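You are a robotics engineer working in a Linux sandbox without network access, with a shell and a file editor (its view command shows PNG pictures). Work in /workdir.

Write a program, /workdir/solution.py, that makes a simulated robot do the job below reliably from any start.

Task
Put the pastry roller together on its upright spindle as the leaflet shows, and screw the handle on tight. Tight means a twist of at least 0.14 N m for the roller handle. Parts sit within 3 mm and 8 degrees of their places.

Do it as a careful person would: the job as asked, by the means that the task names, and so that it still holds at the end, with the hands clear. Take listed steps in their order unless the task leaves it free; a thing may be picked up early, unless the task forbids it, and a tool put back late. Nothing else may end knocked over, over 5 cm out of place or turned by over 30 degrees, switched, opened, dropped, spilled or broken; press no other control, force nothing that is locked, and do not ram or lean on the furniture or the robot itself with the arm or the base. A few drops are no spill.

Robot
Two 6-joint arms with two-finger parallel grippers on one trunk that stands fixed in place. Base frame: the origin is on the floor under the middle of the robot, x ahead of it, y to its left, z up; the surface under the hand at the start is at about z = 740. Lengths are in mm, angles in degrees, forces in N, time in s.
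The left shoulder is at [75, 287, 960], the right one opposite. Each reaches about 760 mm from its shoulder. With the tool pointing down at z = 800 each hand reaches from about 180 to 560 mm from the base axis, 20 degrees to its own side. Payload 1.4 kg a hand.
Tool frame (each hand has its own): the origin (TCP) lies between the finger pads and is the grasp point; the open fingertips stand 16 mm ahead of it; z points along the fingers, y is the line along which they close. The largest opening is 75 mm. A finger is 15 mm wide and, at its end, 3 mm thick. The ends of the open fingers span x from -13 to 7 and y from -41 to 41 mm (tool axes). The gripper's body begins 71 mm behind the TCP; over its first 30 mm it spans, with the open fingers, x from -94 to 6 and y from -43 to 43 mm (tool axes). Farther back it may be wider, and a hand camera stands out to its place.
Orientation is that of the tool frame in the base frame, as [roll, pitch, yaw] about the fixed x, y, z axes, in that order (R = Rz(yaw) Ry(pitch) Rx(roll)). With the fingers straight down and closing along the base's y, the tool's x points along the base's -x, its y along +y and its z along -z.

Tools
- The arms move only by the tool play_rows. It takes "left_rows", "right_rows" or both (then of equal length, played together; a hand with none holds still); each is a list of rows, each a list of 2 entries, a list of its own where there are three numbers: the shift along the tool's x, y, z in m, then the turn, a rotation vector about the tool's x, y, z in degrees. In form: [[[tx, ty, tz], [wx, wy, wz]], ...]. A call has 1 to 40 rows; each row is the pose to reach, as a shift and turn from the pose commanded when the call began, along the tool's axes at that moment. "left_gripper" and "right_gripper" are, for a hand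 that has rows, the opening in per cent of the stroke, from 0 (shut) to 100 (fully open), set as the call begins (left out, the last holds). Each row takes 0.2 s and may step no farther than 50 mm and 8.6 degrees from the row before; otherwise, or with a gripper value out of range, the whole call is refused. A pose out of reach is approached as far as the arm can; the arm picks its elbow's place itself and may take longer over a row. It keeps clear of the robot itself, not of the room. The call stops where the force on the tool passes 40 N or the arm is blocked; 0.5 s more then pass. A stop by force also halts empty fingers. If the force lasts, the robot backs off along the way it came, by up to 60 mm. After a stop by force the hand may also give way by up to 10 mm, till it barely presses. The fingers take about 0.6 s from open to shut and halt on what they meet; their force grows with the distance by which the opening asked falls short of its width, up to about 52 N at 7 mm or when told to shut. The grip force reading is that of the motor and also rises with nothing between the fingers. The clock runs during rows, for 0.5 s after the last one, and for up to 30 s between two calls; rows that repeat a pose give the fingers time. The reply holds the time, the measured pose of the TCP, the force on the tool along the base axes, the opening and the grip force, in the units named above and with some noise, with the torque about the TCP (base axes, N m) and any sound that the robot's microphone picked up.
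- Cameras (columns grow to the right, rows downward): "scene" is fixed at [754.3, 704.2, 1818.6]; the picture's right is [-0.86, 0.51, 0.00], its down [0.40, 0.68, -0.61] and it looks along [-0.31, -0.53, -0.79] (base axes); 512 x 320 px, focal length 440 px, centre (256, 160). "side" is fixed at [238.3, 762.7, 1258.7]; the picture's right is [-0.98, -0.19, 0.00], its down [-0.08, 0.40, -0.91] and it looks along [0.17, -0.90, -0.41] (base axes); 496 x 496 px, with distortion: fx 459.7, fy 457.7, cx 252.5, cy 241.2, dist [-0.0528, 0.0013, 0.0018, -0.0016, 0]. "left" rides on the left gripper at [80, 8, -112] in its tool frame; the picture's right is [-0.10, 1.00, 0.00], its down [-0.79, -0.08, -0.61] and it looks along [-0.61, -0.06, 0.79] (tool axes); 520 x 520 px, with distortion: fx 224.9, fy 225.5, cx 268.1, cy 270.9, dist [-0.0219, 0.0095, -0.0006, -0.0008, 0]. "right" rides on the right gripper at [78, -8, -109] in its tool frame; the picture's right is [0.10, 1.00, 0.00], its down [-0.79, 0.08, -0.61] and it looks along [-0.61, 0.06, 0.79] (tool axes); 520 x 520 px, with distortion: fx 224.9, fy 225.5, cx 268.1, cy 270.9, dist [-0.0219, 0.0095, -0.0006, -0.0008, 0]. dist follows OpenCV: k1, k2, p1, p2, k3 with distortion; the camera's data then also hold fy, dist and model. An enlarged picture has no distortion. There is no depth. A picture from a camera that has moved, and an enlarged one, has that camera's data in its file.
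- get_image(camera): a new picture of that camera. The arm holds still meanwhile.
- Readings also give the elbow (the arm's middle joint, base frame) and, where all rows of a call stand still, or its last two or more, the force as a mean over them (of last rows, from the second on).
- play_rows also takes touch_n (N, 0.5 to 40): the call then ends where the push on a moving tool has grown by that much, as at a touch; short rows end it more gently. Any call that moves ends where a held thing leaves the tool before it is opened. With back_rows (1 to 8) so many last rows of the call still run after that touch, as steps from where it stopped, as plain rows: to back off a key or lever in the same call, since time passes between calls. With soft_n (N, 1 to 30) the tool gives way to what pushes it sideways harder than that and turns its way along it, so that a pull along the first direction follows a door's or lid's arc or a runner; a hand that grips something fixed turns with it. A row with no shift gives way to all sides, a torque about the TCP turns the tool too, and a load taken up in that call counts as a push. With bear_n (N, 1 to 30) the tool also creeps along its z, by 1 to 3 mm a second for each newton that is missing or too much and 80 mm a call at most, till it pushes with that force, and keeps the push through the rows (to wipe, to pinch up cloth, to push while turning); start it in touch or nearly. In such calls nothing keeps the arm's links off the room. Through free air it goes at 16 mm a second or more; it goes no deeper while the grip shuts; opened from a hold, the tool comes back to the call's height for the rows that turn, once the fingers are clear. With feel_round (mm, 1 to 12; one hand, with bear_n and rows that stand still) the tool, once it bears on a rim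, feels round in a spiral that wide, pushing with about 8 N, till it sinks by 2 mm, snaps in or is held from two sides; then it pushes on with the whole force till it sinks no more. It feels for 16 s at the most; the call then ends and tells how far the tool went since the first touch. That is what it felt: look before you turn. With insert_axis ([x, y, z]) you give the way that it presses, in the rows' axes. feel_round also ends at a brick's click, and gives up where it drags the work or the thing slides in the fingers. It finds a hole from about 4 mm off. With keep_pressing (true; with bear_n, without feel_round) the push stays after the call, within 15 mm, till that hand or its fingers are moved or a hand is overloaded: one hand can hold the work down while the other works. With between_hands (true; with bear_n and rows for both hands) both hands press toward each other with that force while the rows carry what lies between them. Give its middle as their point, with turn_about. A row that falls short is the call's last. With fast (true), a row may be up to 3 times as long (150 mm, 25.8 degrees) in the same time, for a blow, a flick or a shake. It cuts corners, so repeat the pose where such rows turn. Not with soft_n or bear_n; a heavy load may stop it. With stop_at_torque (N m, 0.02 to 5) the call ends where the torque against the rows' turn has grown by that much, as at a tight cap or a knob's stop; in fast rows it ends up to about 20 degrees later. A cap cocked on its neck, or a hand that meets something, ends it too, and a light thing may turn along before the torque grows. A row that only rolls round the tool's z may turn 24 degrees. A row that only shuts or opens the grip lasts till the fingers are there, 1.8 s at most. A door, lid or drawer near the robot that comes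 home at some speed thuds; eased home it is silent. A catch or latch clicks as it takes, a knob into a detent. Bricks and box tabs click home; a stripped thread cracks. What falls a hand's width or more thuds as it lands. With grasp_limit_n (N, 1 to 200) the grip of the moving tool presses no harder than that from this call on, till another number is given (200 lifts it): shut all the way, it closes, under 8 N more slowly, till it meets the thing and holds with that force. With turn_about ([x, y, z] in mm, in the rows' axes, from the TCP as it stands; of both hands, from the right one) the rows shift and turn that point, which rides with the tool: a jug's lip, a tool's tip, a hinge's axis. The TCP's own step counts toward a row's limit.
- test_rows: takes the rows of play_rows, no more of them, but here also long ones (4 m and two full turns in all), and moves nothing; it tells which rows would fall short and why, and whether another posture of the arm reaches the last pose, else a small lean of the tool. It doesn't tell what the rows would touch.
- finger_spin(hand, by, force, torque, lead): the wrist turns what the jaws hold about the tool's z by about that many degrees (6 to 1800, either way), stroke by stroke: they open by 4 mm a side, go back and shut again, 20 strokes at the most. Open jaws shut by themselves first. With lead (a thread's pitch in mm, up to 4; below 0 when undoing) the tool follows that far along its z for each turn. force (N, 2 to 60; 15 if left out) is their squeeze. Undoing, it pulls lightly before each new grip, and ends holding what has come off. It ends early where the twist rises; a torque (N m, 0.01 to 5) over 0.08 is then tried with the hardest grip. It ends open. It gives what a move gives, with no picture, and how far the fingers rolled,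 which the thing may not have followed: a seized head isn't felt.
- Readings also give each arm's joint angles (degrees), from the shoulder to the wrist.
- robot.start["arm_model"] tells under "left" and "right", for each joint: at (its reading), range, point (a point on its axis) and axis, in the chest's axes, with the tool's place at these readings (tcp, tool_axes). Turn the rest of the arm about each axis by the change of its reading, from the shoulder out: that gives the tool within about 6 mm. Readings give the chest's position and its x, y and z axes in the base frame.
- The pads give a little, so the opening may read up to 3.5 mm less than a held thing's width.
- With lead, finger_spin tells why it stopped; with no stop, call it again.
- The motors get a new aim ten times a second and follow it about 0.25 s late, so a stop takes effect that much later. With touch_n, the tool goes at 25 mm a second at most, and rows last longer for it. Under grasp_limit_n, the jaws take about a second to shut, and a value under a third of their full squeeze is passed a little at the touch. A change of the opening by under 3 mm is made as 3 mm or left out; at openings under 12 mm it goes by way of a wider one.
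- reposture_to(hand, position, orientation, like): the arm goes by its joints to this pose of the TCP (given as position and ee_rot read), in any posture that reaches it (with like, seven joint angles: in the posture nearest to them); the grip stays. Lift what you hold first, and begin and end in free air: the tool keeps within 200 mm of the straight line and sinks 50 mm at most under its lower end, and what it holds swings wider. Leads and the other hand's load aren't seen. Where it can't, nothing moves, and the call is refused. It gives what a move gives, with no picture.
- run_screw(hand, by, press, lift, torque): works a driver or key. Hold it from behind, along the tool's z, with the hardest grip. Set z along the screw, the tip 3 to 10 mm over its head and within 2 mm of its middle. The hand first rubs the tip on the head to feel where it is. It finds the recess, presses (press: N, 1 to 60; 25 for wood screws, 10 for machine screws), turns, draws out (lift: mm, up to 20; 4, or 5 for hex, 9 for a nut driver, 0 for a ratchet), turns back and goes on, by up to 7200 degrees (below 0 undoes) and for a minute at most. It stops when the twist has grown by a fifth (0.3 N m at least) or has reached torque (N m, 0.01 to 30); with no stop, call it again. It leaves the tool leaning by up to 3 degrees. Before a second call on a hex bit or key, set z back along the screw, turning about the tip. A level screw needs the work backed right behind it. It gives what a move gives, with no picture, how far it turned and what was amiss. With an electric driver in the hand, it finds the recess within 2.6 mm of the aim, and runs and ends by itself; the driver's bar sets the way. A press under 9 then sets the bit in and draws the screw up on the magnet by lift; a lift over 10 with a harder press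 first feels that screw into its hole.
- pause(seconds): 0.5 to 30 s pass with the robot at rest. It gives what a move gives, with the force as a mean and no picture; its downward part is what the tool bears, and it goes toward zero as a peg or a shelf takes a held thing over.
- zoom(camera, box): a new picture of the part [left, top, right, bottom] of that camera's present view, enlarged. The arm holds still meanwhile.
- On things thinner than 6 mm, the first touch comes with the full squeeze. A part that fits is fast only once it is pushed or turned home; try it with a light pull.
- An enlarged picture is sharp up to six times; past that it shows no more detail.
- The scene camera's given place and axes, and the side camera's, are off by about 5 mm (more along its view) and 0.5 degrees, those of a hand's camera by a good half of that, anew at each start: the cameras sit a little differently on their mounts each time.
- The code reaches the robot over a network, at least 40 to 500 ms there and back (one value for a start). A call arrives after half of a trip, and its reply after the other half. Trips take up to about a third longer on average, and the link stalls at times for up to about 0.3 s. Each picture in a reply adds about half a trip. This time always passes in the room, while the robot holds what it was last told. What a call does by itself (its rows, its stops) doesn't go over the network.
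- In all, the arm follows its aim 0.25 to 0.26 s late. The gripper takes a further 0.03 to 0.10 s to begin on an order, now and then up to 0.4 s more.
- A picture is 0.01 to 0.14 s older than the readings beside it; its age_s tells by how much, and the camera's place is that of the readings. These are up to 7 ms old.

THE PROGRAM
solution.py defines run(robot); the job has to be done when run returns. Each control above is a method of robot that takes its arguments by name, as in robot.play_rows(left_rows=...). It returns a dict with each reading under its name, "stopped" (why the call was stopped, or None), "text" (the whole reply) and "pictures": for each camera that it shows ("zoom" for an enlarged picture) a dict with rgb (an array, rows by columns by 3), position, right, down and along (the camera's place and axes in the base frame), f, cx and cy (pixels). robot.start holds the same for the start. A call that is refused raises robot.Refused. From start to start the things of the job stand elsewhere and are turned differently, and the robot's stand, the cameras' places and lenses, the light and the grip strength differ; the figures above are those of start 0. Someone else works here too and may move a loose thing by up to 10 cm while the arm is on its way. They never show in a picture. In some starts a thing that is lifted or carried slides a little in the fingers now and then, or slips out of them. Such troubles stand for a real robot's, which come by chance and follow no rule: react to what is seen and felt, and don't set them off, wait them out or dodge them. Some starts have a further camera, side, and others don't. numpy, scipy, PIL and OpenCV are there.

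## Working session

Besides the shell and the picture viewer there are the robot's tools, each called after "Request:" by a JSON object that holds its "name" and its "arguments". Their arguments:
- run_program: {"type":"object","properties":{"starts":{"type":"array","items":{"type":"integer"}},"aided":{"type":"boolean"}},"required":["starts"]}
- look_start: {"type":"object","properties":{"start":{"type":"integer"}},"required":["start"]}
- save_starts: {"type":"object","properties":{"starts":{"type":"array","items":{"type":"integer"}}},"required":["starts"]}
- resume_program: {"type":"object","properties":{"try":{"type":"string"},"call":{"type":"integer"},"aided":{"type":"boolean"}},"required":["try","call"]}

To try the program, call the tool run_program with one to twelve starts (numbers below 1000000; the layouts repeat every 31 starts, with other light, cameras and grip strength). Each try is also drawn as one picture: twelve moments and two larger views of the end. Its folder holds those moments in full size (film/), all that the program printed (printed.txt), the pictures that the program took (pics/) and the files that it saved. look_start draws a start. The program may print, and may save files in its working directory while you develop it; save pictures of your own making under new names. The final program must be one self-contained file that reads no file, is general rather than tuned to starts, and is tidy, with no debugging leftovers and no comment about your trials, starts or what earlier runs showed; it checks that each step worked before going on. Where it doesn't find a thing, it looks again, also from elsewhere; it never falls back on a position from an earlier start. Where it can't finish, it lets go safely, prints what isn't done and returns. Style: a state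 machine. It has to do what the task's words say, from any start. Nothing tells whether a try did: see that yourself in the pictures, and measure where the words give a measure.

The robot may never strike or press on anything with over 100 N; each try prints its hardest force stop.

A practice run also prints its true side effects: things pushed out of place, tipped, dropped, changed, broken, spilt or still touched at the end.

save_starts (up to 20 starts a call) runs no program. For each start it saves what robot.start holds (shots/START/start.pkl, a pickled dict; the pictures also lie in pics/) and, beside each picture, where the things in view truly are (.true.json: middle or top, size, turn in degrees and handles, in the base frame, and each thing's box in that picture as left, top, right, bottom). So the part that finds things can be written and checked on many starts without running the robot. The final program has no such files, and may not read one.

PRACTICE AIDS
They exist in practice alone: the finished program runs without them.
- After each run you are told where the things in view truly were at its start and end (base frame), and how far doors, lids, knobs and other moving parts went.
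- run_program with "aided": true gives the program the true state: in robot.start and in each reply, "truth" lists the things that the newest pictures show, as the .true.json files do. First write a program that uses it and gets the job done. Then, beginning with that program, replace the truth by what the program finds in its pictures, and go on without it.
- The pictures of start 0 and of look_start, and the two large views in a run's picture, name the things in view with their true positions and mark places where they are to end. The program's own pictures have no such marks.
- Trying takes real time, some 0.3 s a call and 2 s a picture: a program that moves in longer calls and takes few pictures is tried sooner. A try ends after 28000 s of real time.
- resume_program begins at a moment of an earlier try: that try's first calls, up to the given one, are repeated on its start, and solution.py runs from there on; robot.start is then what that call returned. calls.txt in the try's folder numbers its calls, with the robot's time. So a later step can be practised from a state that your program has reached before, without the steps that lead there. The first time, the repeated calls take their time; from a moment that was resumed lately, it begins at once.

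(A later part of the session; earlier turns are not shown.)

```bash
cd /workdir/dev; wc -l src/*.py; cat build.sh; cat ed.py; cat src/a_geom.py src/b_view.py
```

```text
  161 src/a_geom.py
  213 src/b_view.py
  215 src/b_zoom.py
  175 src/c_arm.py
  160 src/d_survey.py
  192 src/e_room.py
  204 src/f_plan.py
  527 src/g_job.py
 1847 total
#!/bin/bash
cd /workdir/dev; cat src/*.py > sol.py; cat sol.py "$@" > ../solution.py
def sub(p,*pairs):
    s=open(p).read()
    for a,b in pairs:
        if isinstance(a,tuple):
            assert s.count(a[0])==1,(p,a,s.count(a[0])); i=s.index(a[0]); j=s.index(a[1],i+1) if a[1] else len(s); s=s[:i]+b+s[j:]
        else:
            assert s.count(a)==1,(p,a,s.count(a)); s=s.replace(a,b)
    open(p,'w').write(s)
"""Assemble the pastry roller on its upright spindle and screw its handle tight.

Lengths are in mm, angles in degrees and forces in N.  A pose is a pair (point, axes).
"""
from copy import copy
from dataclasses import dataclass, field
from functools import lru_cache, partial
from itertools import combinations, product

import cv2
import numpy as np
from scipy import ndimage
from scipy.optimize import least_squares, linear_sum_assignment, nnls
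from scipy.spatial.transform import Rotation

# ---------------------------------------------------------------------------- the job

TABLE = 740.0
UP = np.array([0.0, 0.0, 1.0])


@dataclass(frozen=True)
class Kind:
    """A sort of part: the colour by which it is told, its size, and its radius without teeth."""
    name: str
    colour: str
    radius: float
    height: float
    hub: float = None


CRIMPER = Kind("crimping wheel", "brass", 26.0, 12.0, 13.1)
SPIKED = Kind("spiked wheel", "pale", 26.0, 12.0, 18.0)
LONG = Kind("long spacer", "blue", 11.0, 18.0, 11.0)
SHORT = Kind("short spacer", "red", 11.0, 10.0, 11.0)
COLLAR = Kind("end collar", "pale", 13.0, 9.0, 13.0)
HANDLE = Kind("roller handle", "orange", 15.0, 75.0)
PLATE = Kind("spindle plate", "navy", 60.0, 8.0)

# The leaflet's order on the spindle, from the bottom up.
LEAFLET = (CRIMPER, LONG, SPIKED, SHORT, SPIKED, SHORT, SPIKED, LONG, CRIMPER, COLLAR, HANDLE)

SEAT = TABLE + 83.0       # where the first wheel rests
SHOULDER = TABLE + 208.0  # where the plain shaft ends and its thread begins
TIP = TABLE + 218.0
SHAFT_RADIUS, FERRULE_RADIUS = 5.0, 13.94

FINGERTIP = np.array([7.0, 0.0, 16.0])  # midway between the fingers' near corners, tool axes
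LENS = np.array([80.0, 0.0, -111.0])    # about where the hand's camera is


def top_of(stack):
    """The height to which some parts reach on the spindle."""
    return SEAT + sum(kind.height for kind in stack)


# ---------------------------------------------------------------------------- geometry


def unit(v):
    return np.asarray(v, float) / np.linalg.norm(v, axis=-1, keepdims=True)


def turn(vector):
    """The rotation matrix of a rotation vector."""
    return cv2.Rodrigues(np.radians(np.asarray(vector, float)))[0]


def turn_vector(matrix):
    return Rotation.from_matrix(matrix).as_rotvec(degrees=True)


def turn_between(a, b):
    """The least rotation that takes direction a to direction b."""
    axis = np.cross(a, b)
    size = np.linalg.norm(axis)
    return turn(axis / max(size, 1e-9) * np.degrees(np.arctan2(size, np.dot(a, b))))


def angle_between(a, b):
    return np.degrees(np.arccos(np.clip(np.dot(unit(a), unit(b)), -1, 1)))


def heading(v):
    return np.degrees(np.arctan2(v[1], v[0]))


def level_direction(yaw):
    return np.array([np.cos(np.radians(yaw)), np.sin(np.radians(yaw)), 0.0])


def wrap(angle, period=360.0):
    return (angle + period / 2) % period - period / 2


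def flat_distance(a, b):
    return np.linalg.norm(np.asarray(a)[..., :2] - np.asarray(b)[..., :2], axis=-1)


def hand_axes(yaw, lean):
    """Tool axes with the fingers leaning from the plumb line toward yaw and closing level."""
    return turn([0, 0, yaw]) @ turn([0, 180 - lean, 0])


def between(a, b, step=30.0, swing=6.0):
    """Poses along the straight way from pose a to pose b, without a itself."""
    shift, spin = b[0] - a[0], turn_vector(b[1] @ a[1].T)
    n = int(max(1, np.ceil(np.linalg.norm(shift) / step), np.ceil(np.linalg.norm(spin) / swing)))
    return [(a[0] + shift * k / n, turn(spin * k / n) @ a[1]) for k in range(1, n + 1)]


# ---------------------------------------------------------------------------- the arm's build

UPPER_ARM, FOREARM, WRIST_LINK = 264.0, 252.25, 74.0
SHOULDER_OUT, ELBOW_BEND = 20.0, 13.76
WRIST = np.array([-44.1, 0.0, -166.3])  # where the last two axes cross, in the tool frame
RANGES = np.array([[-148, 173], [-88, 118], [2, 175], [-88, 88], [2, 178], [-118, 118]], float)


def arm_root(side):
    """The first joint's axis at shoulder height; side is 1 for left and -1 for right."""
    return np.array([60.0, 300.0 * side, 960.0])


def arm_chain(side, q):
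    """Shoulder, elbow and both wrist points, and the tool's axes, for joint angles q."""
    swing = turn([0, 0, -side * q[0]])
    slope = np.radians([90, q[1], q[1] + q[2] - ELBOW_BEND, q[1] + q[2] + q[3]])
    links = np.c_[np.sin(slope), np.zeros(4), np.cos(slope)]
    links *= np.array([SHOULDER_OUT, UPPER_ARM, FOREARM, WRIST_LINK])[:, None]
    axes = (swing @ turn([0, np.degrees(slope[3]), 0]) @ turn([side * (90 - q[4]), 0, 0])
            @ turn([0, 0, -side * q[5]]))
    return arm_root(side) + np.cumsum(links, axis=0) @ swing.T, axes


def forward(side, q):
    points, axes = arm_chain(side, q)
    return points[3] - axes @ WRIST, axes


def inverse(side, pose):
    """Joint angles for a pose, and by how much the arm could still stretch there."""
    wrist = pose[0] + pose[1] @ WRIST - arm_root(side)
    swing = heading(wrist)
    axes = turn([0, 0, -swing]) @ pose[1]
    pitch = np.arctan2(axes[0, 2], axes[2, 2]) % (2 * np.pi)
    splay = -np.degrees(np.arcsin(np.clip(axes[1, 2], -1, 1)))
    roll = heading((turn([-splay, 0, 0]) @ turn([0, -np.degrees(pitch), 0]) @ axes)[:, 0])
    out = np.hypot(wrist[0], wrist[1]) - SHOULDER_OUT - WRIST_LINK * np.sin(pitch)
    rise = wrist[2] - WRIST_LINK * np.cos(pitch)
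    span = np.hypot(out, rise)
    fold = np.arccos(np.clip((span ** 2 - UPPER_ARM ** 2 - FOREARM ** 2)
                             / (2 * UPPER_ARM * FOREARM), -1, 1))
    lift = np.arctan2(out, rise) - np.arctan2(FOREARM * np.sin(fold),
                                              UPPER_ARM + FOREARM * np.cos(fold))
    lift, fold, pitch = np.degrees([lift, fold, pitch])
    q = [-side * swing, lift, fold + ELBOW_BEND, pitch - lift - fold - ELBOW_BEND,
         90 - side * splay, -side * roll]
    return np.array(q), UPPER_ARM + FOREARM - span


# ---------------------------------------------------------------------------- pictures


class View:
    """A picture with its lens and the camera's pose."""

    def __init__(self, picture, arm=None, wood=None):
        self.rgb = picture["rgb"]
        self.focal = np.array([picture["f"], picture.get("fy", picture["f"])], float)
        self.centre = np.array([picture["cx"], picture["cy"]], float)
        self.dist = np.array(picture.get("dist", np.zeros(5)), float)
        self.origin = np.array(picture["position"], float)
        self.axes = np.array([picture["right"], picture["down"], picture["along"]], float).T
        self.size = np.array(self.rgb.shape[1::-1])
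        self.given, self.arm = (self.origin, self.axes), arm
        if arm:
            point, axes = arm.read
            self.given = (self.origin - point) @ axes, axes.T @ self.axes
            self.ride(arm.q)
        logs = np.log(cv2.GaussianBlur(self.rgb.astype(np.float32), (0, 0), 0.8) + 6)
        tint = np.dstack([logs[..., 0] - logs[..., 1], logs[..., 2] - logs[..., 1], logs[..., 1]])
        self.wood = wood_tint(tint) if wood is None else wood
        self.tint = tint - self.wood  # redness, blueness and lightness against the table's wood

    def ride(self, q):
        """Put a hand's camera where its arm truly holds it at joint readings q."""
        point, axes = self.arm.pose_at(q)
        self.q, self.axes = q, axes @ self.given[1]
        self.origin = point + axes @ (self.given[0] + self.arm.mount)

    def set_errors(self, errors):
        """Mend a fixed camera's given pose by a turn and a shift."""
        self.origin, self.axes = self.given[0] + errors[3:], turn(errors[:3]) @ self.given[1]

    def pixels(self, points):
        local = (np.asarray(points, float) - self.origin) @ self.axes
        x, y = np.moveaxis(local[..., :2] / np.maximum(local[..., 2:], 1.0), -1, 0)
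        k1, k2, p1, p2, k3 = self.dist
        r2 = np.minimum(x * x + y * y, 4.0)
        gain = 1 + r2 * (k1 + r2 * (k2 + r2 * k3))
        bent = np.stack([x * gain + 2 * p1 * x * y + p2 * (r2 + 2 * x * x),
                         y * gain + p1 * (r2 + 2 * y * y) + 2 * p2 * x * y], axis=-1)
        return bent * self.focal + self.centre

    def local_rays(self, pixels):
        plain = (np.asarray(pixels, float).reshape(-1, 1, 2) - self.centre) / self.focal
        plain = cv2.undistortPoints(plain, np.eye(3), self.dist)[:, 0]
        return unit(np.c_[plain, np.ones(len(plain))])

    def rays(self, pixels):
        return self.local_rays(pixels) @ self.axes.T

    def on_level(self, pixels, z):
        """Where the rays through pixels meet the level plane at height z."""
        rays = self.rays(pixels)
        return self.origin + rays * ((z - self.origin[2]) / np.minimum(rays[:, 2:], -1e-3))

    def shows(self, pixels, margin=0):
        return np.all((pixels >= margin) & (pixels <= self.size - 1 - margin), axis=-1)

    def look_up(self, image, points):
        """The values of an image of this view at points in space; zero outside it."""
        pixels = self.pixels(points)
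        at = np.clip(np.round(pixels), 0, self.size - 1).astype(int)
        return image[at[..., 1], at[..., 0]] * self.shows(pixels)

    def mask(self, colour):
        red, blue, light = np.moveaxis(self.tint, -1, 0)
        if colour == "red":
            return grown((red > 0.45) & (light > -2.6)) & (red > 0.3)
        if colour == "blue":
            return grown((red < -0.4) & (blue > 0.7)) & (blue > 0.42)
        if colour == "navy":
            return (red < -0.17) & (blue > 0.27) & (blue < 0.8) & (light < -0.8)
        if colour == "pale":
            bluish = grown((red < -0.33) & (blue > 0.45), 3)
            return (red < -0.06) & (blue > 0.13) & (light > -0.8) & ~bluish
        if colour == "brass":
            return (blue < -0.45) & (red < 0.08 - 0.09 * blue) & (light > -1.4)
        if colour == "orange":
            return (blue < -0.3) & (red >= 0.08 - 0.09 * blue) & (red < 0.5) & (light > -1.6)
        wood = (abs(red) < 0.07) & (abs(blue + 0.05) < 0.17) & (light > -0.9)
        if colour == "wood":
            return wood
        # Wood in any light: its colour deepens in the shade.
        shade = np.clip(-light, 0, None)
        return wood | (abs(red - 0.12 * shade) < 0.06) & (abs(blue + 0.45 * shade) < 0.17) & (shade < 1)


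def grown(mask, by=2):
    return ndimage.binary_dilation(mask, iterations=by)


def wood_tint(tint):
    """The table's own tint in a wide picture, which takes out the camera's colour cast."""
    red, blue, light = np.moveaxis(tint, -1, 0)
    woody = (red > 0.12) & (red < 0.38) & (blue > -0.68) & (blue < -0.25) & (light > 4.2)
    if woody.sum() < 500:
        woody = light > np.median(light)
    return np.median(tint[woody], axis=0)


# ---------------------------------------------------------------------------- finding things


@dataclass(eq=False)
class Thing:
    """A part somewhere: its middle and its axis (a handle's points to its steel end)."""
    kind: Kind
    point: np.ndarray
    axis: np.ndarray


def outlines(mask, least=10):
    """The convex outline of each whole blob in a mask, with the share of it that is filled."""
    mask = cv2.morphologyEx(mask.astype(np.uint8), cv2.MORPH_CLOSE, np.ones((3, 3), np.uint8))
    for contour in cv2.findContours(mask, cv2.RETR_EXTERNAL, cv2.CHAIN_APPROX_SIMPLE)[0]:
        hull = cv2.convexHull(contour)
        area = cv2.contourArea(hull)
        corners = hull[:, 0]
        if area >= least and corners.min() > 0 and np.all(corners < np.array(mask.shape[::-1]) - 1):
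            yield corners.astype(float), cv2.contourArea(contour) / area


def middle_of(outline):
    moments = cv2.moments(outline[:, :2].astype(np.float32))
    if moments["m00"] < 1:
        return outline.mean(axis=0)
    return np.array([moments["m10"] / moments["m00"], moments["m01"] / moments["m00"], outline[0, 2]])


def wood_around(view, wood, outline, gap=9.0):
    """The share of bare table on a line that runs round an outline."""
    middle = middle_of(outline)
    ways = np.array([level_direction(yaw) for yaw in range(0, 360, 12)])
    reach = ((outline - middle) @ ways.T).max(axis=0)
    return view.look_up(wood, middle + ways * (reach[:, None] + gap)).mean()


# What of a lying ring shows in its colour: height of its middle, width, and thickness.
RING_LOOKS = {CRIMPER: (7, 49, 8), SPIKED: (8, 43, 9), LONG: (9, 22, 18), SHORT: (5, 22, 10),
              COLLAR: (7, 25, 5)}


def find_rings(view, wood):
    for kind, (height, width, thickness) in RING_LOOKS.items():
        for corners, _ in outlines(view.mask(kind.colour)):
            outline = view.on_level(corners, TABLE + height)
            middle = middle_of(outline)
            away = (middle - view.origin) * [1, 1, 0]
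            stretch = np.linalg.norm(away) / (view.origin[2] - middle[2])
            across = np.ptp(outline @ np.cross(UP, unit(away))) / width
            along = np.ptp(outline @ unit(away)) / (width + thickness * stretch)
            if (stretch < 4 and 0.72 < across < 1.3 and 0.62 < along < 1.35
                    and wood_around(view, wood, outline) > 0.55):
                yield Thing(kind, np.r_[middle[:2], TABLE + kind.height / 2], UP)


def find_plates(view, wood):
    for corners, _ in outlines(view.mask("navy"), 60):
        outline = view.on_level(corners, TABLE + 6)
        middle, sides, yaw = cv2.minAreaRect(outline[:, :2].astype(np.float32))
        if (100 < max(sides) < 150 and 65 < min(sides) < 110
                and wood_around(view, wood, outline) > 0.45):
            yield Thing(PLATE, np.r_[middle, TABLE + 4],
                        level_direction(yaw + (90 if sides[1] > sides[0] else 0)))


def handle_body(middle, axis):
    """The corners of the wooden part of a handle that lies on one of its six faces."""
    side = np.cross(UP, axis)
    six = np.radians(np.arange(0, 360, 60))
    section = HANDLE.radius * (np.outer(np.cos(six), side) + np.outer(np.sin(six), UP))
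    return middle + np.r_[section - 37.5 * axis, section + 27.5 * axis]


def overlap(a, b):
    """Intersection over union of the convex hulls of two sets of pixels."""
    a, b = (cv2.convexHull(p.astype(np.float32)) for p in (a, b))
    both = cv2.intersectConvexConvex(a, b)[0]
    return both / (cv2.contourArea(a) + cv2.contourArea(b) - both + 1e-6)


def find_handles(view, wood):
    pale = cv2.blur(view.mask("pale").astype(np.float32), (3, 3))
    for corners, filled in outlines(view.mask("orange"), 40):
        outline = view.on_level(corners, TABLE + 14)
        middle = middle_of(outline)
        if filled < 0.7 or not 45 < np.ptp(outline, axis=0).max() < 160:
            continue
        fit, yaw = max((overlap(corners, view.pixels(handle_body(
            middle + 5 * level_direction(yaw), level_direction(yaw)))), yaw)
            for yaw in range(0, 180, 5))
        if fit < 0.6 or wood_around(view, wood, outline) < 0.65:
            continue
        ends = level_direction(yaw) * [[1], [-1]]
        cap = np.array(list(product((34, 38, 42), (-7, 0, 7), (0, 6, 11))), float)
        steel = [view.look_up(pale, middle + cap @ [end, np.cross(UP, end), UP]).mean() for end in ends]
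        axis = ends[np.argmax(steel)]
        yield Thing(HANDLE, middle + 5 * axis, axis * max(np.ptp(steel), 0.01))


def find_things(view):
    """All that looks like a part lying on the table in a wide picture."""
    wood = view.mask("shaded wood")
    handles = list(find_handles(view, wood))
    caps = [h.point + end * 32 * unit(h.axis) for h in handles for end in (1, -1)]
    rings = [ring for ring in find_rings(view, wood)
             if ring.kind is not COLLAR or all(flat_distance(ring.point, cap) > 17 for cap in caps)]
    return [thing for thing in rings + handles + list(find_plates(view, wood))
            if 100 < thing.point[0] < 900 and abs(thing.point[1]) < 650]
```

```bash
cd /workdir/dev; cat src/b_zoom.py
```

```text
# ---------------------------------------------------------------------------- close looks
# A shape is an array of short pieces of edge, each five points in space.

CLEAR, FAINT = 0.56, 0.45  # the strength of a fit that needs no second try, and the least one
ALONG_PIECE = np.linspace(-0.4, 0.4, 5)


def arc(frame, radius, z, middle=0.0, span=360.0):
    """An arc round a frame's z axis; its angle counts from the frame's x axis."""
    count = int(np.clip(np.radians(span) * radius / 3.5, 3, 14))
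    steps = (np.arange(count)[:, None] + 0.5 + ALONG_PIECE) / count - 0.5
    angle = np.radians(middle + span * steps)
    local = np.dstack([radius * np.cos(angle), radius * np.sin(angle), np.full(angle.shape, z)])
    return frame[0] + local @ frame[1].T


def stroke(frame, a, b, count):
    steps = (np.arange(count)[:, None] + 0.5 + ALONG_PIECE) / count
    return frame[0] + (np.array(a) + steps[..., None] * np.subtract(b, a)) @ frame[1].T


def walls(view, frame, radius, low, high, count):
    """The two lines along which a cylinder's wall turns out of sight."""
    x = radius ** 2 / ((view.origin - frame[0]) @ frame[1][:, 0])
    y = np.sqrt(radius ** 2 - x ** 2)
    return np.concatenate([stroke(frame, (x, way * y, low), (x, way * y, high), count)
                           for way in (1, -1)])


def facing(view, point, axis):
    """A frame at a point with z along an axis and x toward the camera."""
    y = unit(np.cross(axis, view.origin - point))
    return point, np.array([np.cross(y, axis), y, axis]).T


def ring_shape(view, kind, point, axis):
    """The chamfered edges of a ring's bore and of its plain, round body."""
    frame, top, radius = facing(view, point, axis), kind.height / 2, kind.hub
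    parts = [arc(frame, 6.0, top), arc(frame, 5.3, top - 0.7, 180, 150),
             arc(frame, radius - 0.5, top), arc(frame, radius, top - 0.5, 0, 180)]
    if kind is SPIKED:
        parts.append(arc(frame, radius, 0.4 - top, 0, 80))
    elif kind is not CRIMPER:
        parts += [arc(frame, radius, 0.3 - top, 0, 160),
                  walls(view, frame, radius, 1 - top, top - 1, int(kind.height / 3))]
    return np.concatenate(parts)


def collar_shape(view, top, axis):
    """The end collar, seen from about its own height."""
    frame = facing(view, top, axis)
    return np.concatenate([arc(frame, COLLAR.radius, z, 0, 170) for z in (-0.5, -8.6)]
                          + [walls(view, frame, COLLAR.radius, -8, -1, 8)])


def tip_shape(view, point, axis, stack):
    """The spindle's threaded tip, with the bare shaft or the top of the stack below it."""
    frame, top = facing(view, point, axis), top_of(stack) - TIP
    if COLLAR in stack:
        return np.concatenate([arc(frame, 3.0, 0, 0, 160), walls(view, frame, 3.7, -7.5, -2.5, 3),
                               collar_shape(view, point + top * axis, axis)])
    low = max(top + 2, -36)
    parts = [arc(frame, 3.0, 0), arc(frame, SHAFT_RADIUS, -9.2, 0, 170), arc(frame, 3.95, -8, 0, 120),
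             walls(view, frame, 3.95, -7, -2, 2), walls(view, frame, SHAFT_RADIUS, low, -10, int(-low / 6))]
    if top > -35:
        parts.append(arc(frame, stack[-1].hub - 0.5, top, 0, 280))
    return np.concatenate(parts)


def ferrule_shape(view, foot, axis):
    """The handle's steel end; the axis points from its foot into the handle."""
    frame = facing(view, foot, axis)
    return np.concatenate([arc(frame, FERRULE_RADIUS, z, 0, 170) for z in (0.45, 9.8)]
                          + [walls(view, frame, FERRULE_RADIUS, 1, 9, 8)])


def handle_shape(view, point, axis, face):
    """A handle's steel end and its long edges; face is the way one of its six faces looks."""
    frame = facing(view, point + HANDLE.height / 2 * axis, -axis)
    parts = [ferrule_shape(view, frame[0], -axis)]
    for corner in heading(face @ frame[1]) + np.arange(30, 360, 60):
        if abs(wrap(corner)) < 110:
            x, y, _ = HANDLE.radius * level_direction(corner)
            parts.append(stroke(frame, (x, y, 13), (x, y, 66 if x > 7 else 36), 8))
    return np.concatenate(parts)


def finger_shape(pose, gap):
    outline = [(-14, 0, 6.5), (-5, 0, 16), (7, 0, 16), (7, 1.5, 16), (7, 4.2, 6)]
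    corners = [(np.array(outline) + [0, gap / 2, 0]) * [1, way, 1] for way in (1, -1)]
    return np.concatenate([stroke(pose, a, b, count) for side in corners
                           for a, b, count in zip(side, side[1:], (2, 4, 2, 4))])


def edge_strength(view, blur, pixels, normals):
    """How clearly, from 0 to 1, the picture has an edge along each piece."""
    image = cv2.GaussianBlur(np.sqrt(view.rgb.astype(np.float32)), (0, 0), blur)
    at = pixels.reshape(len(pixels), -1, 2).astype(np.float32)
    slope = sum(cv2.remap(cv2.Sobel(image, -1, 1 - k, k), at, None, cv2.INTER_LINEAR)
                .reshape(*pixels.shape[:3], 3) * normals[..., k, None] for k in (0, 1))
    step = np.linalg.norm(slope.mean(axis=2), axis=-1) * blur / 3.2
    return step / (step + 0.7)


def lattice(spans, halves):
    """All combinations of evenly spaced numbers, so many each side of zero up to a span."""
    steps = [span * np.arange(-half, half + 1) / max(half, 1) for span, half in zip(spans, halves)]
    return np.stack(np.meshgrid(*steps), axis=-1).reshape(-1, len(steps))


def fit_shape(view, shape, reach, distance):
    """The numbers x for which shape(x) lies best on the picture's edges, and how well it does.

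    x holds a shift across, up and along the line of sight, then two turns, then any length
    of the shape's own; reach holds how far each may go.
    """
    reach, x = np.array(reach, float), np.zeros(len(reach))
    scale = view.focal[0] / distance
    for blur, side, share in ((0.45, None, 1.0), (0.25, 0.6, 0.7), (0.14, 0.25, 0.25), (0.12, 0.08, 0.08)):
        pixels = view.pixels(shape(x))
        slopes = np.array([view.pixels(shape(x + one)) - pixels for one in np.eye(len(x))])
        normals = unit(np.gradient(pixels, axis=1))[..., ::-1] * [1, -1]
        blur = max(blur * scale, 0.8)
        if side is None:  # search the whole reach, without the turns
            halves = np.round(reach * np.linalg.norm(slopes, axis=-1).mean(axis=(1, 2)) / scale / 0.7)
            halves[3:5] = 0
            tries = lattice(0.9 * reach, halves)
            strength = np.concatenate([
                edge_strength(view, blur, pixels + np.tensordot(some, slopes, 1), normals).mean(axis=1)
                for some in np.array_split(tries, len(tries) // 4000 + 1)])
        else:  # refine, with each piece moving only across itself
            spans = np.r_[side, side, share * reach[2:5], np.full(len(x[5:]), side)]
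            tries = lattice(spans, [2, 2, 3, 2, 2, 2][:len(x)])
            moves = np.round(tries @ (slopes * normals).sum(axis=-1).mean(axis=-1) * 4).astype(int)
            most = abs(moves).max()
            profiles = edge_strength(view, blur, pixels + np.multiply.outer(
                np.arange(-most, most + 1) / 4, normals), normals)
            strength = np.take_along_axis(profiles, moves + most, axis=0).mean(axis=1)
        best = np.argmax(strength - 0.002 * (((x + tries) / reach) ** 2).sum(axis=1))
        x = x + tries[best]
    return x, strength[best]


def fit_upright(view, shape, point, axis, reach):
    """Fit shape(view, point, axis, ...) near a guess: the point, axis, ... and the fit's strength."""
    sight = unit(point - view.origin)
    across = unit(np.cross(sight, axis))
    ways = np.array([across, np.cross(across, sight), sight])
    turns = np.array([across, np.cross(across, axis)])

    def placed(x):
        return point + x[:3] @ ways, turn(x[3:5] @ turns) @ axis, *x[5:]

    x, strength = fit_shape(view, lambda x: shape(view, *placed(x)), reach,
                            np.linalg.norm(point - view.origin))
    return *placed(x), strength


def fit_part(view, kind, point, axis, reach, face=UP):
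    def shape(view, point, axis):
        return handle_shape(view, point, axis, face) if kind is HANDLE else ring_shape(view, kind, point, axis)

    return fit_upright(view, shape, point, axis, (reach, reach, 10, 5, 3))


def best_fit(view, kind, point, axis, reach, pivot, face=UP):
    """Fit a part and, if that is weak, try again farther round and turned about a pivot."""
    best = fit_part(view, kind, point, axis, reach, face)
    for angle in (0, 8, -8, 16, -16, 26, -26):
        swivel = turn(angle * pivot)
        edge_on = kind is not HANDLE and angle_between(swivel @ axis, view.origin - point) > 83
        if best[2] < CLEAR and not edge_on:
            other = fit_part(view, kind, point, swivel @ axis, max(reach, 11), swivel @ face)
            if other[2] > best[2] + 0.04:
                best = other
    return best


def fit_tip(view, point, reach, stack):
    return fit_upright(view, partial(tip_shape, stack=stack), point, UP, (reach, reach, reach + 2, 0.3, 3))


def weigh_depth(view, seen, expected, trust):
    """The point on the line of sight to seen whose distance lies between that seen and that expected."""
    share = trust + (1 - trust) * flat_distance(expected, view.origin) / flat_distance(seen, view.origin)
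    return view.origin + share * (seen - view.origin)


def fit_joint(view, foot, reach, most):
    """The handle's foot, the gap (up to most) from it down to the collar, and the fit's strength."""
    def shape(view, foot, axis, gap):
        top = foot - (most / 2 + gap) * axis
        return np.concatenate([ferrule_shape(view, foot, axis), collar_shape(view, top, axis)])

    foot, _, gap, strength = fit_upright(view, shape, foot, UP, (reach, reach, reach + 2, 2, 3, most / 2))
    return foot, most / 2 + gap, strength


def colour_on_top(view, kind, point):
    """The colour that shows round the shaft, where the top of a ring should be."""
    frame = facing(view, point, UP)
    points = np.concatenate([arc(frame, radius, kind.height / 2, 0, 220) for radius in (7.5, 8.5, 9.5)])
    return next((colour for colour in ("brass", "blue", "red")
                 if view.look_up(view.mask(colour), points).mean() > 0.4), "pale")


def fit_fingers(view, pose, gap):
    """How far the fingertips show from where they should, and the fit's strength."""
    sight = unit(pose[0] + pose[1] @ FINGERTIP - view.origin)
    ways = np.array([pose[1][:, 1], np.cross(pose[1][:, 1], sight), sight])
    x, strength = fit_shape(view, lambda x: finger_shape((pose[0] + x @ ways, pose[1]), gap),
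                            (8, 8, 16), 146.0)
    return x @ ways, strength
```

```bash
cd /workdir/dev; cat src/c_arm.py
```

```text
# ---------------------------------------------------------------------------- the arms

# A joint's aim less its reading, while the joint turns back and while it turns forth.
TRAILING = np.array([[-0.36, -1.9, -1.1, -1.25, -1.1, -0.75], [0.3, 1.3, 1.05, 1.05, 1.1, 0.75]])
MIDWAY = np.array([5.0, 45.0, 80.0, 55.0, 90.0, 5.0])  # a posture in the middle of the arm's reach


class Setback(Exception):
    """A step did not work out; the message says what was seen or felt."""


class Arm:
    """An arm with its calibration, and moves that allow for the friction in its joints."""

    def __init__(self, robot, name):
        self.robot, self.name, self.side = robot, name, 1 if name == "left" else -1
        self.offsets = np.zeros(6)  # zero errors of the joints
        self.shift = np.zeros(3)    # from the arm's given place to its true one
        self.mount = np.zeros(3)    # from the camera's given place to its true one, tool axes
        self.lag, self.forth = TRAILING.copy(), np.zeros(6, int)
        self.lens = self.wood = self.partner = None
        self.tip = None             # where the spindle's tip was when this arm last put a part on
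        self.note(robot.start)
        self.aim, self.aim_known = self.read, False

    def note(self, reply):
        axes = Rotation.from_euler("xyz", reply[self.name + "_ee_rot"], degrees=True).as_matrix()
        self.read = np.array(reply[self.name + "_position"], float), axes
        self.q = inverse(self.side, self.read)[0]
        self.gap = reply[self.name + "_finger_gap"]
        self.twist = reply[self.name + "_ft_torque"][2]
        self.reply = reply

    def set_errors(self, errors):
        """Calibrate by the six joints' zero errors and the TCP's error in the middle of its reach."""
        self.offsets = errors[:6]
        self.shift = errors[6:] + forward(self.side, MIDWAY)[0] - forward(self.side, MIDWAY + errors[:6])[0]

    def pose_at(self, q):
        point, axes = forward(self.side, q + self.offsets)
        return point + self.shift, axes

    @property
    def pose(self):
        return self.pose_at(self.q)

    def raise_by(self, height):
        """Mend the calibration when the hand turns out to be so much higher than thought."""
        self.shift = self.shift + height * UP
        if self.tip is not None:
            self.tip = self.tip + height * UP

    def bearing(self, point):
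        return heading(point - arm_root(self.side))

    def joints_for(self, pose, spare=3.0, slack=2.0):
        """The joint readings that put the tool truly at a pose; None if there are none.

        The joints keep spare degrees from their stops, and the arm some slack to stretch.
        """
        q, stretch = inverse(self.side, (pose[0] - self.shift, pose[1]))
        q = q - self.offsets
        inside = np.all(q > RANGES[:, 0] + spare) and np.all(q < RANGES[:, 1] - spare)
        return q if inside and stretch > slack else None

    def line(self, goal, step, start=None):
        """The joint path along the straight way to a pose."""
        return self.path(between(start or self.pose, goal, step, max(step / 4, 1.0)))

    def path(self, poses):
        path = [self.joints_for(pose, 1.5, 0.7) for pose in poses]
        if any(q is None for q in path):
            raise Setback(f"the {self.name} arm can't reach that way")
        return path

    def play(self, aims, **options):
        """Command a run of poses, and say whether all were played."""
        steps = [step for a, b in zip([self.aim] + aims, aims) for step in between(a, b, 45.0, 8.0)]
        for first in range(0, len(steps), 40):
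            point, axes = self.aim
            rows = [[((p - point) @ axes / 1000).tolist(), turn_vector(axes.T @ r).tolist()]
                    for p, r in steps[first:first + 40]]
            order = {self.name + "_rows": rows}
            if np.abs(rows).max() > 1e-6 and "fall short" in self.robot.test_rows(**order)["text"]:
                raise Setback(f"the {self.name} arm would fall short of a pose")
            self.note(self.robot.play_rows(**order, **options))
            self.aim = steps[first + len(rows) - 1]
            stopped = self.reply["stopped"]
            # A row that falls short ends the call too, but only the reply's text says so.
            if (stopped or "out of reach" in self.reply["text"]
                    or np.linalg.norm(self.aim[0] - self.read[0]) > 45):
                self.aim, self.aim_known = self.read, "now the measured one" in (stopped or "")
                return False
        return True

    def follow(self, path, free=False, **options):
        """Go along a joint path, each joint led by as much as it trails; say whether it got there.

        A move through free air also shows by how much the joints trail at present.
        """
        aims, last, run = [], self.q, np.zeros(6)
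        lag = inverse(self.side, self.aim)[0] - self.q  # a joint that stays put keeps its aim
        for q in path:
            turning = abs(q - last) > 0.02
            forth = np.where(turning, q > last, self.forth).astype(int)
            lag = np.where(turning | (not self.aim_known), self.lag[forth, range(6)], lag)
            if not aims:
                aims.append(forward(self.side, last + lag))
            aims.append(forward(self.side, q + lag))
            run = np.where(forth == self.forth, run, 0) + abs(q - last)
            last, self.forth = q, forth
        done = self.play(aims + [aims[-1]] * min(len(path), 2), **options)
        if done and free and self.aim_known:
            self.lag[self.forth, range(6)] += 0.8 * np.clip(last - self.q, -1, 1) * (run > 1.2)
        return done

    def move(self, path, **options):
        """Follow a path that should be free."""
        if not self.follow(path, free=True, **options):
            raise Setback(f"the {self.name} arm was held up: "
                          f"{self.reply['stopped'] or 'a pose was out of its reach'}")

    def shift_by(self, shift, step, **options):
        return self.follow(self.line((self.pose[0] + shift, self.pose[1]), step), **options)

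    def nudge(self, pose, local, within):
        """Creep up on a nearby pose till a point of the tool is plumb over its place there.

        Each joint only turns on the way that it last went, in which friction has no slack.
        """
        def error(q):
            point, axes = self.pose_at(q)
            return np.r_[point - pose[0] + (axes - pose[1]) @ local,
                         turn_vector(axes @ pose[1].T)] * [1, 1, 0.2, 0.3, 0.3, 0.1]

        for _ in range(4):
            off, ways = error(self.q), np.diag(2.0 * self.forth - 1)
            slopes = np.array([error(self.q + way) - off for way in ways]).T
            steps = nnls(np.r_[slopes, 0.5 * np.eye(6)], np.r_[-off, np.zeros(6)])[0]
            if np.linalg.norm(off[:2]) < within or np.linalg.norm((slopes @ steps)[:2]) < within / 2:
                break
            self.follow([self.q + steps @ ways])
        return np.linalg.norm(error(self.q)[:2])

    def reset_aim(self, q):
        """Command a posture outright, so that the aim is known again."""
        aim = forward(self.side, q)
        self.robot.reposture_to(
            hand=self.name, position=aim[0].tolist(), like=list(self.reply[self.name + "_joint angles"]),
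            orientation=Rotation.from_matrix(aim[1]).as_euler("xyz", degrees=True).tolist())
        self.note(self.robot.pause(seconds=0.8))
        self.aim, self.aim_known = aim, True

    def grip(self, gap, **options):
        """Set the fingers to an opening, with the arm at rest."""
        opening = {self.name + "_gripper": float(np.clip(gap / 0.75, 0, 100))}
        self.play([self.aim] * 6, **opening, **options)

    def look(self):
        """A wide picture from the hand's camera."""
        view = View(self.robot.get_image(camera=self.name)["pictures"][self.name], self, self.wood)
        self.lens = copy(view)
        return view

    def zoom(self, points, margin):
        """An enlarged picture that shows some points with a margin round them."""
        self.lens.ride(self.q)
        pixels = self.lens.pixels(points)
        margin *= self.lens.focal[0] / ((np.array(points) - self.lens.origin) @ self.lens.axes[:, 2]).min()
        half = np.clip(np.ptp(pixels, axis=0).max() / 2 + margin, 44, 255)
        middle = np.clip((pixels.min(axis=0) + pixels.max(axis=0)) / 2, half, self.lens.size - half)
        reply = self.robot.zoom(camera=self.name, box=np.r_[middle - half, middle + half].tolist())
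        return View(reply["pictures"]["zoom"], self, self.wood)
```

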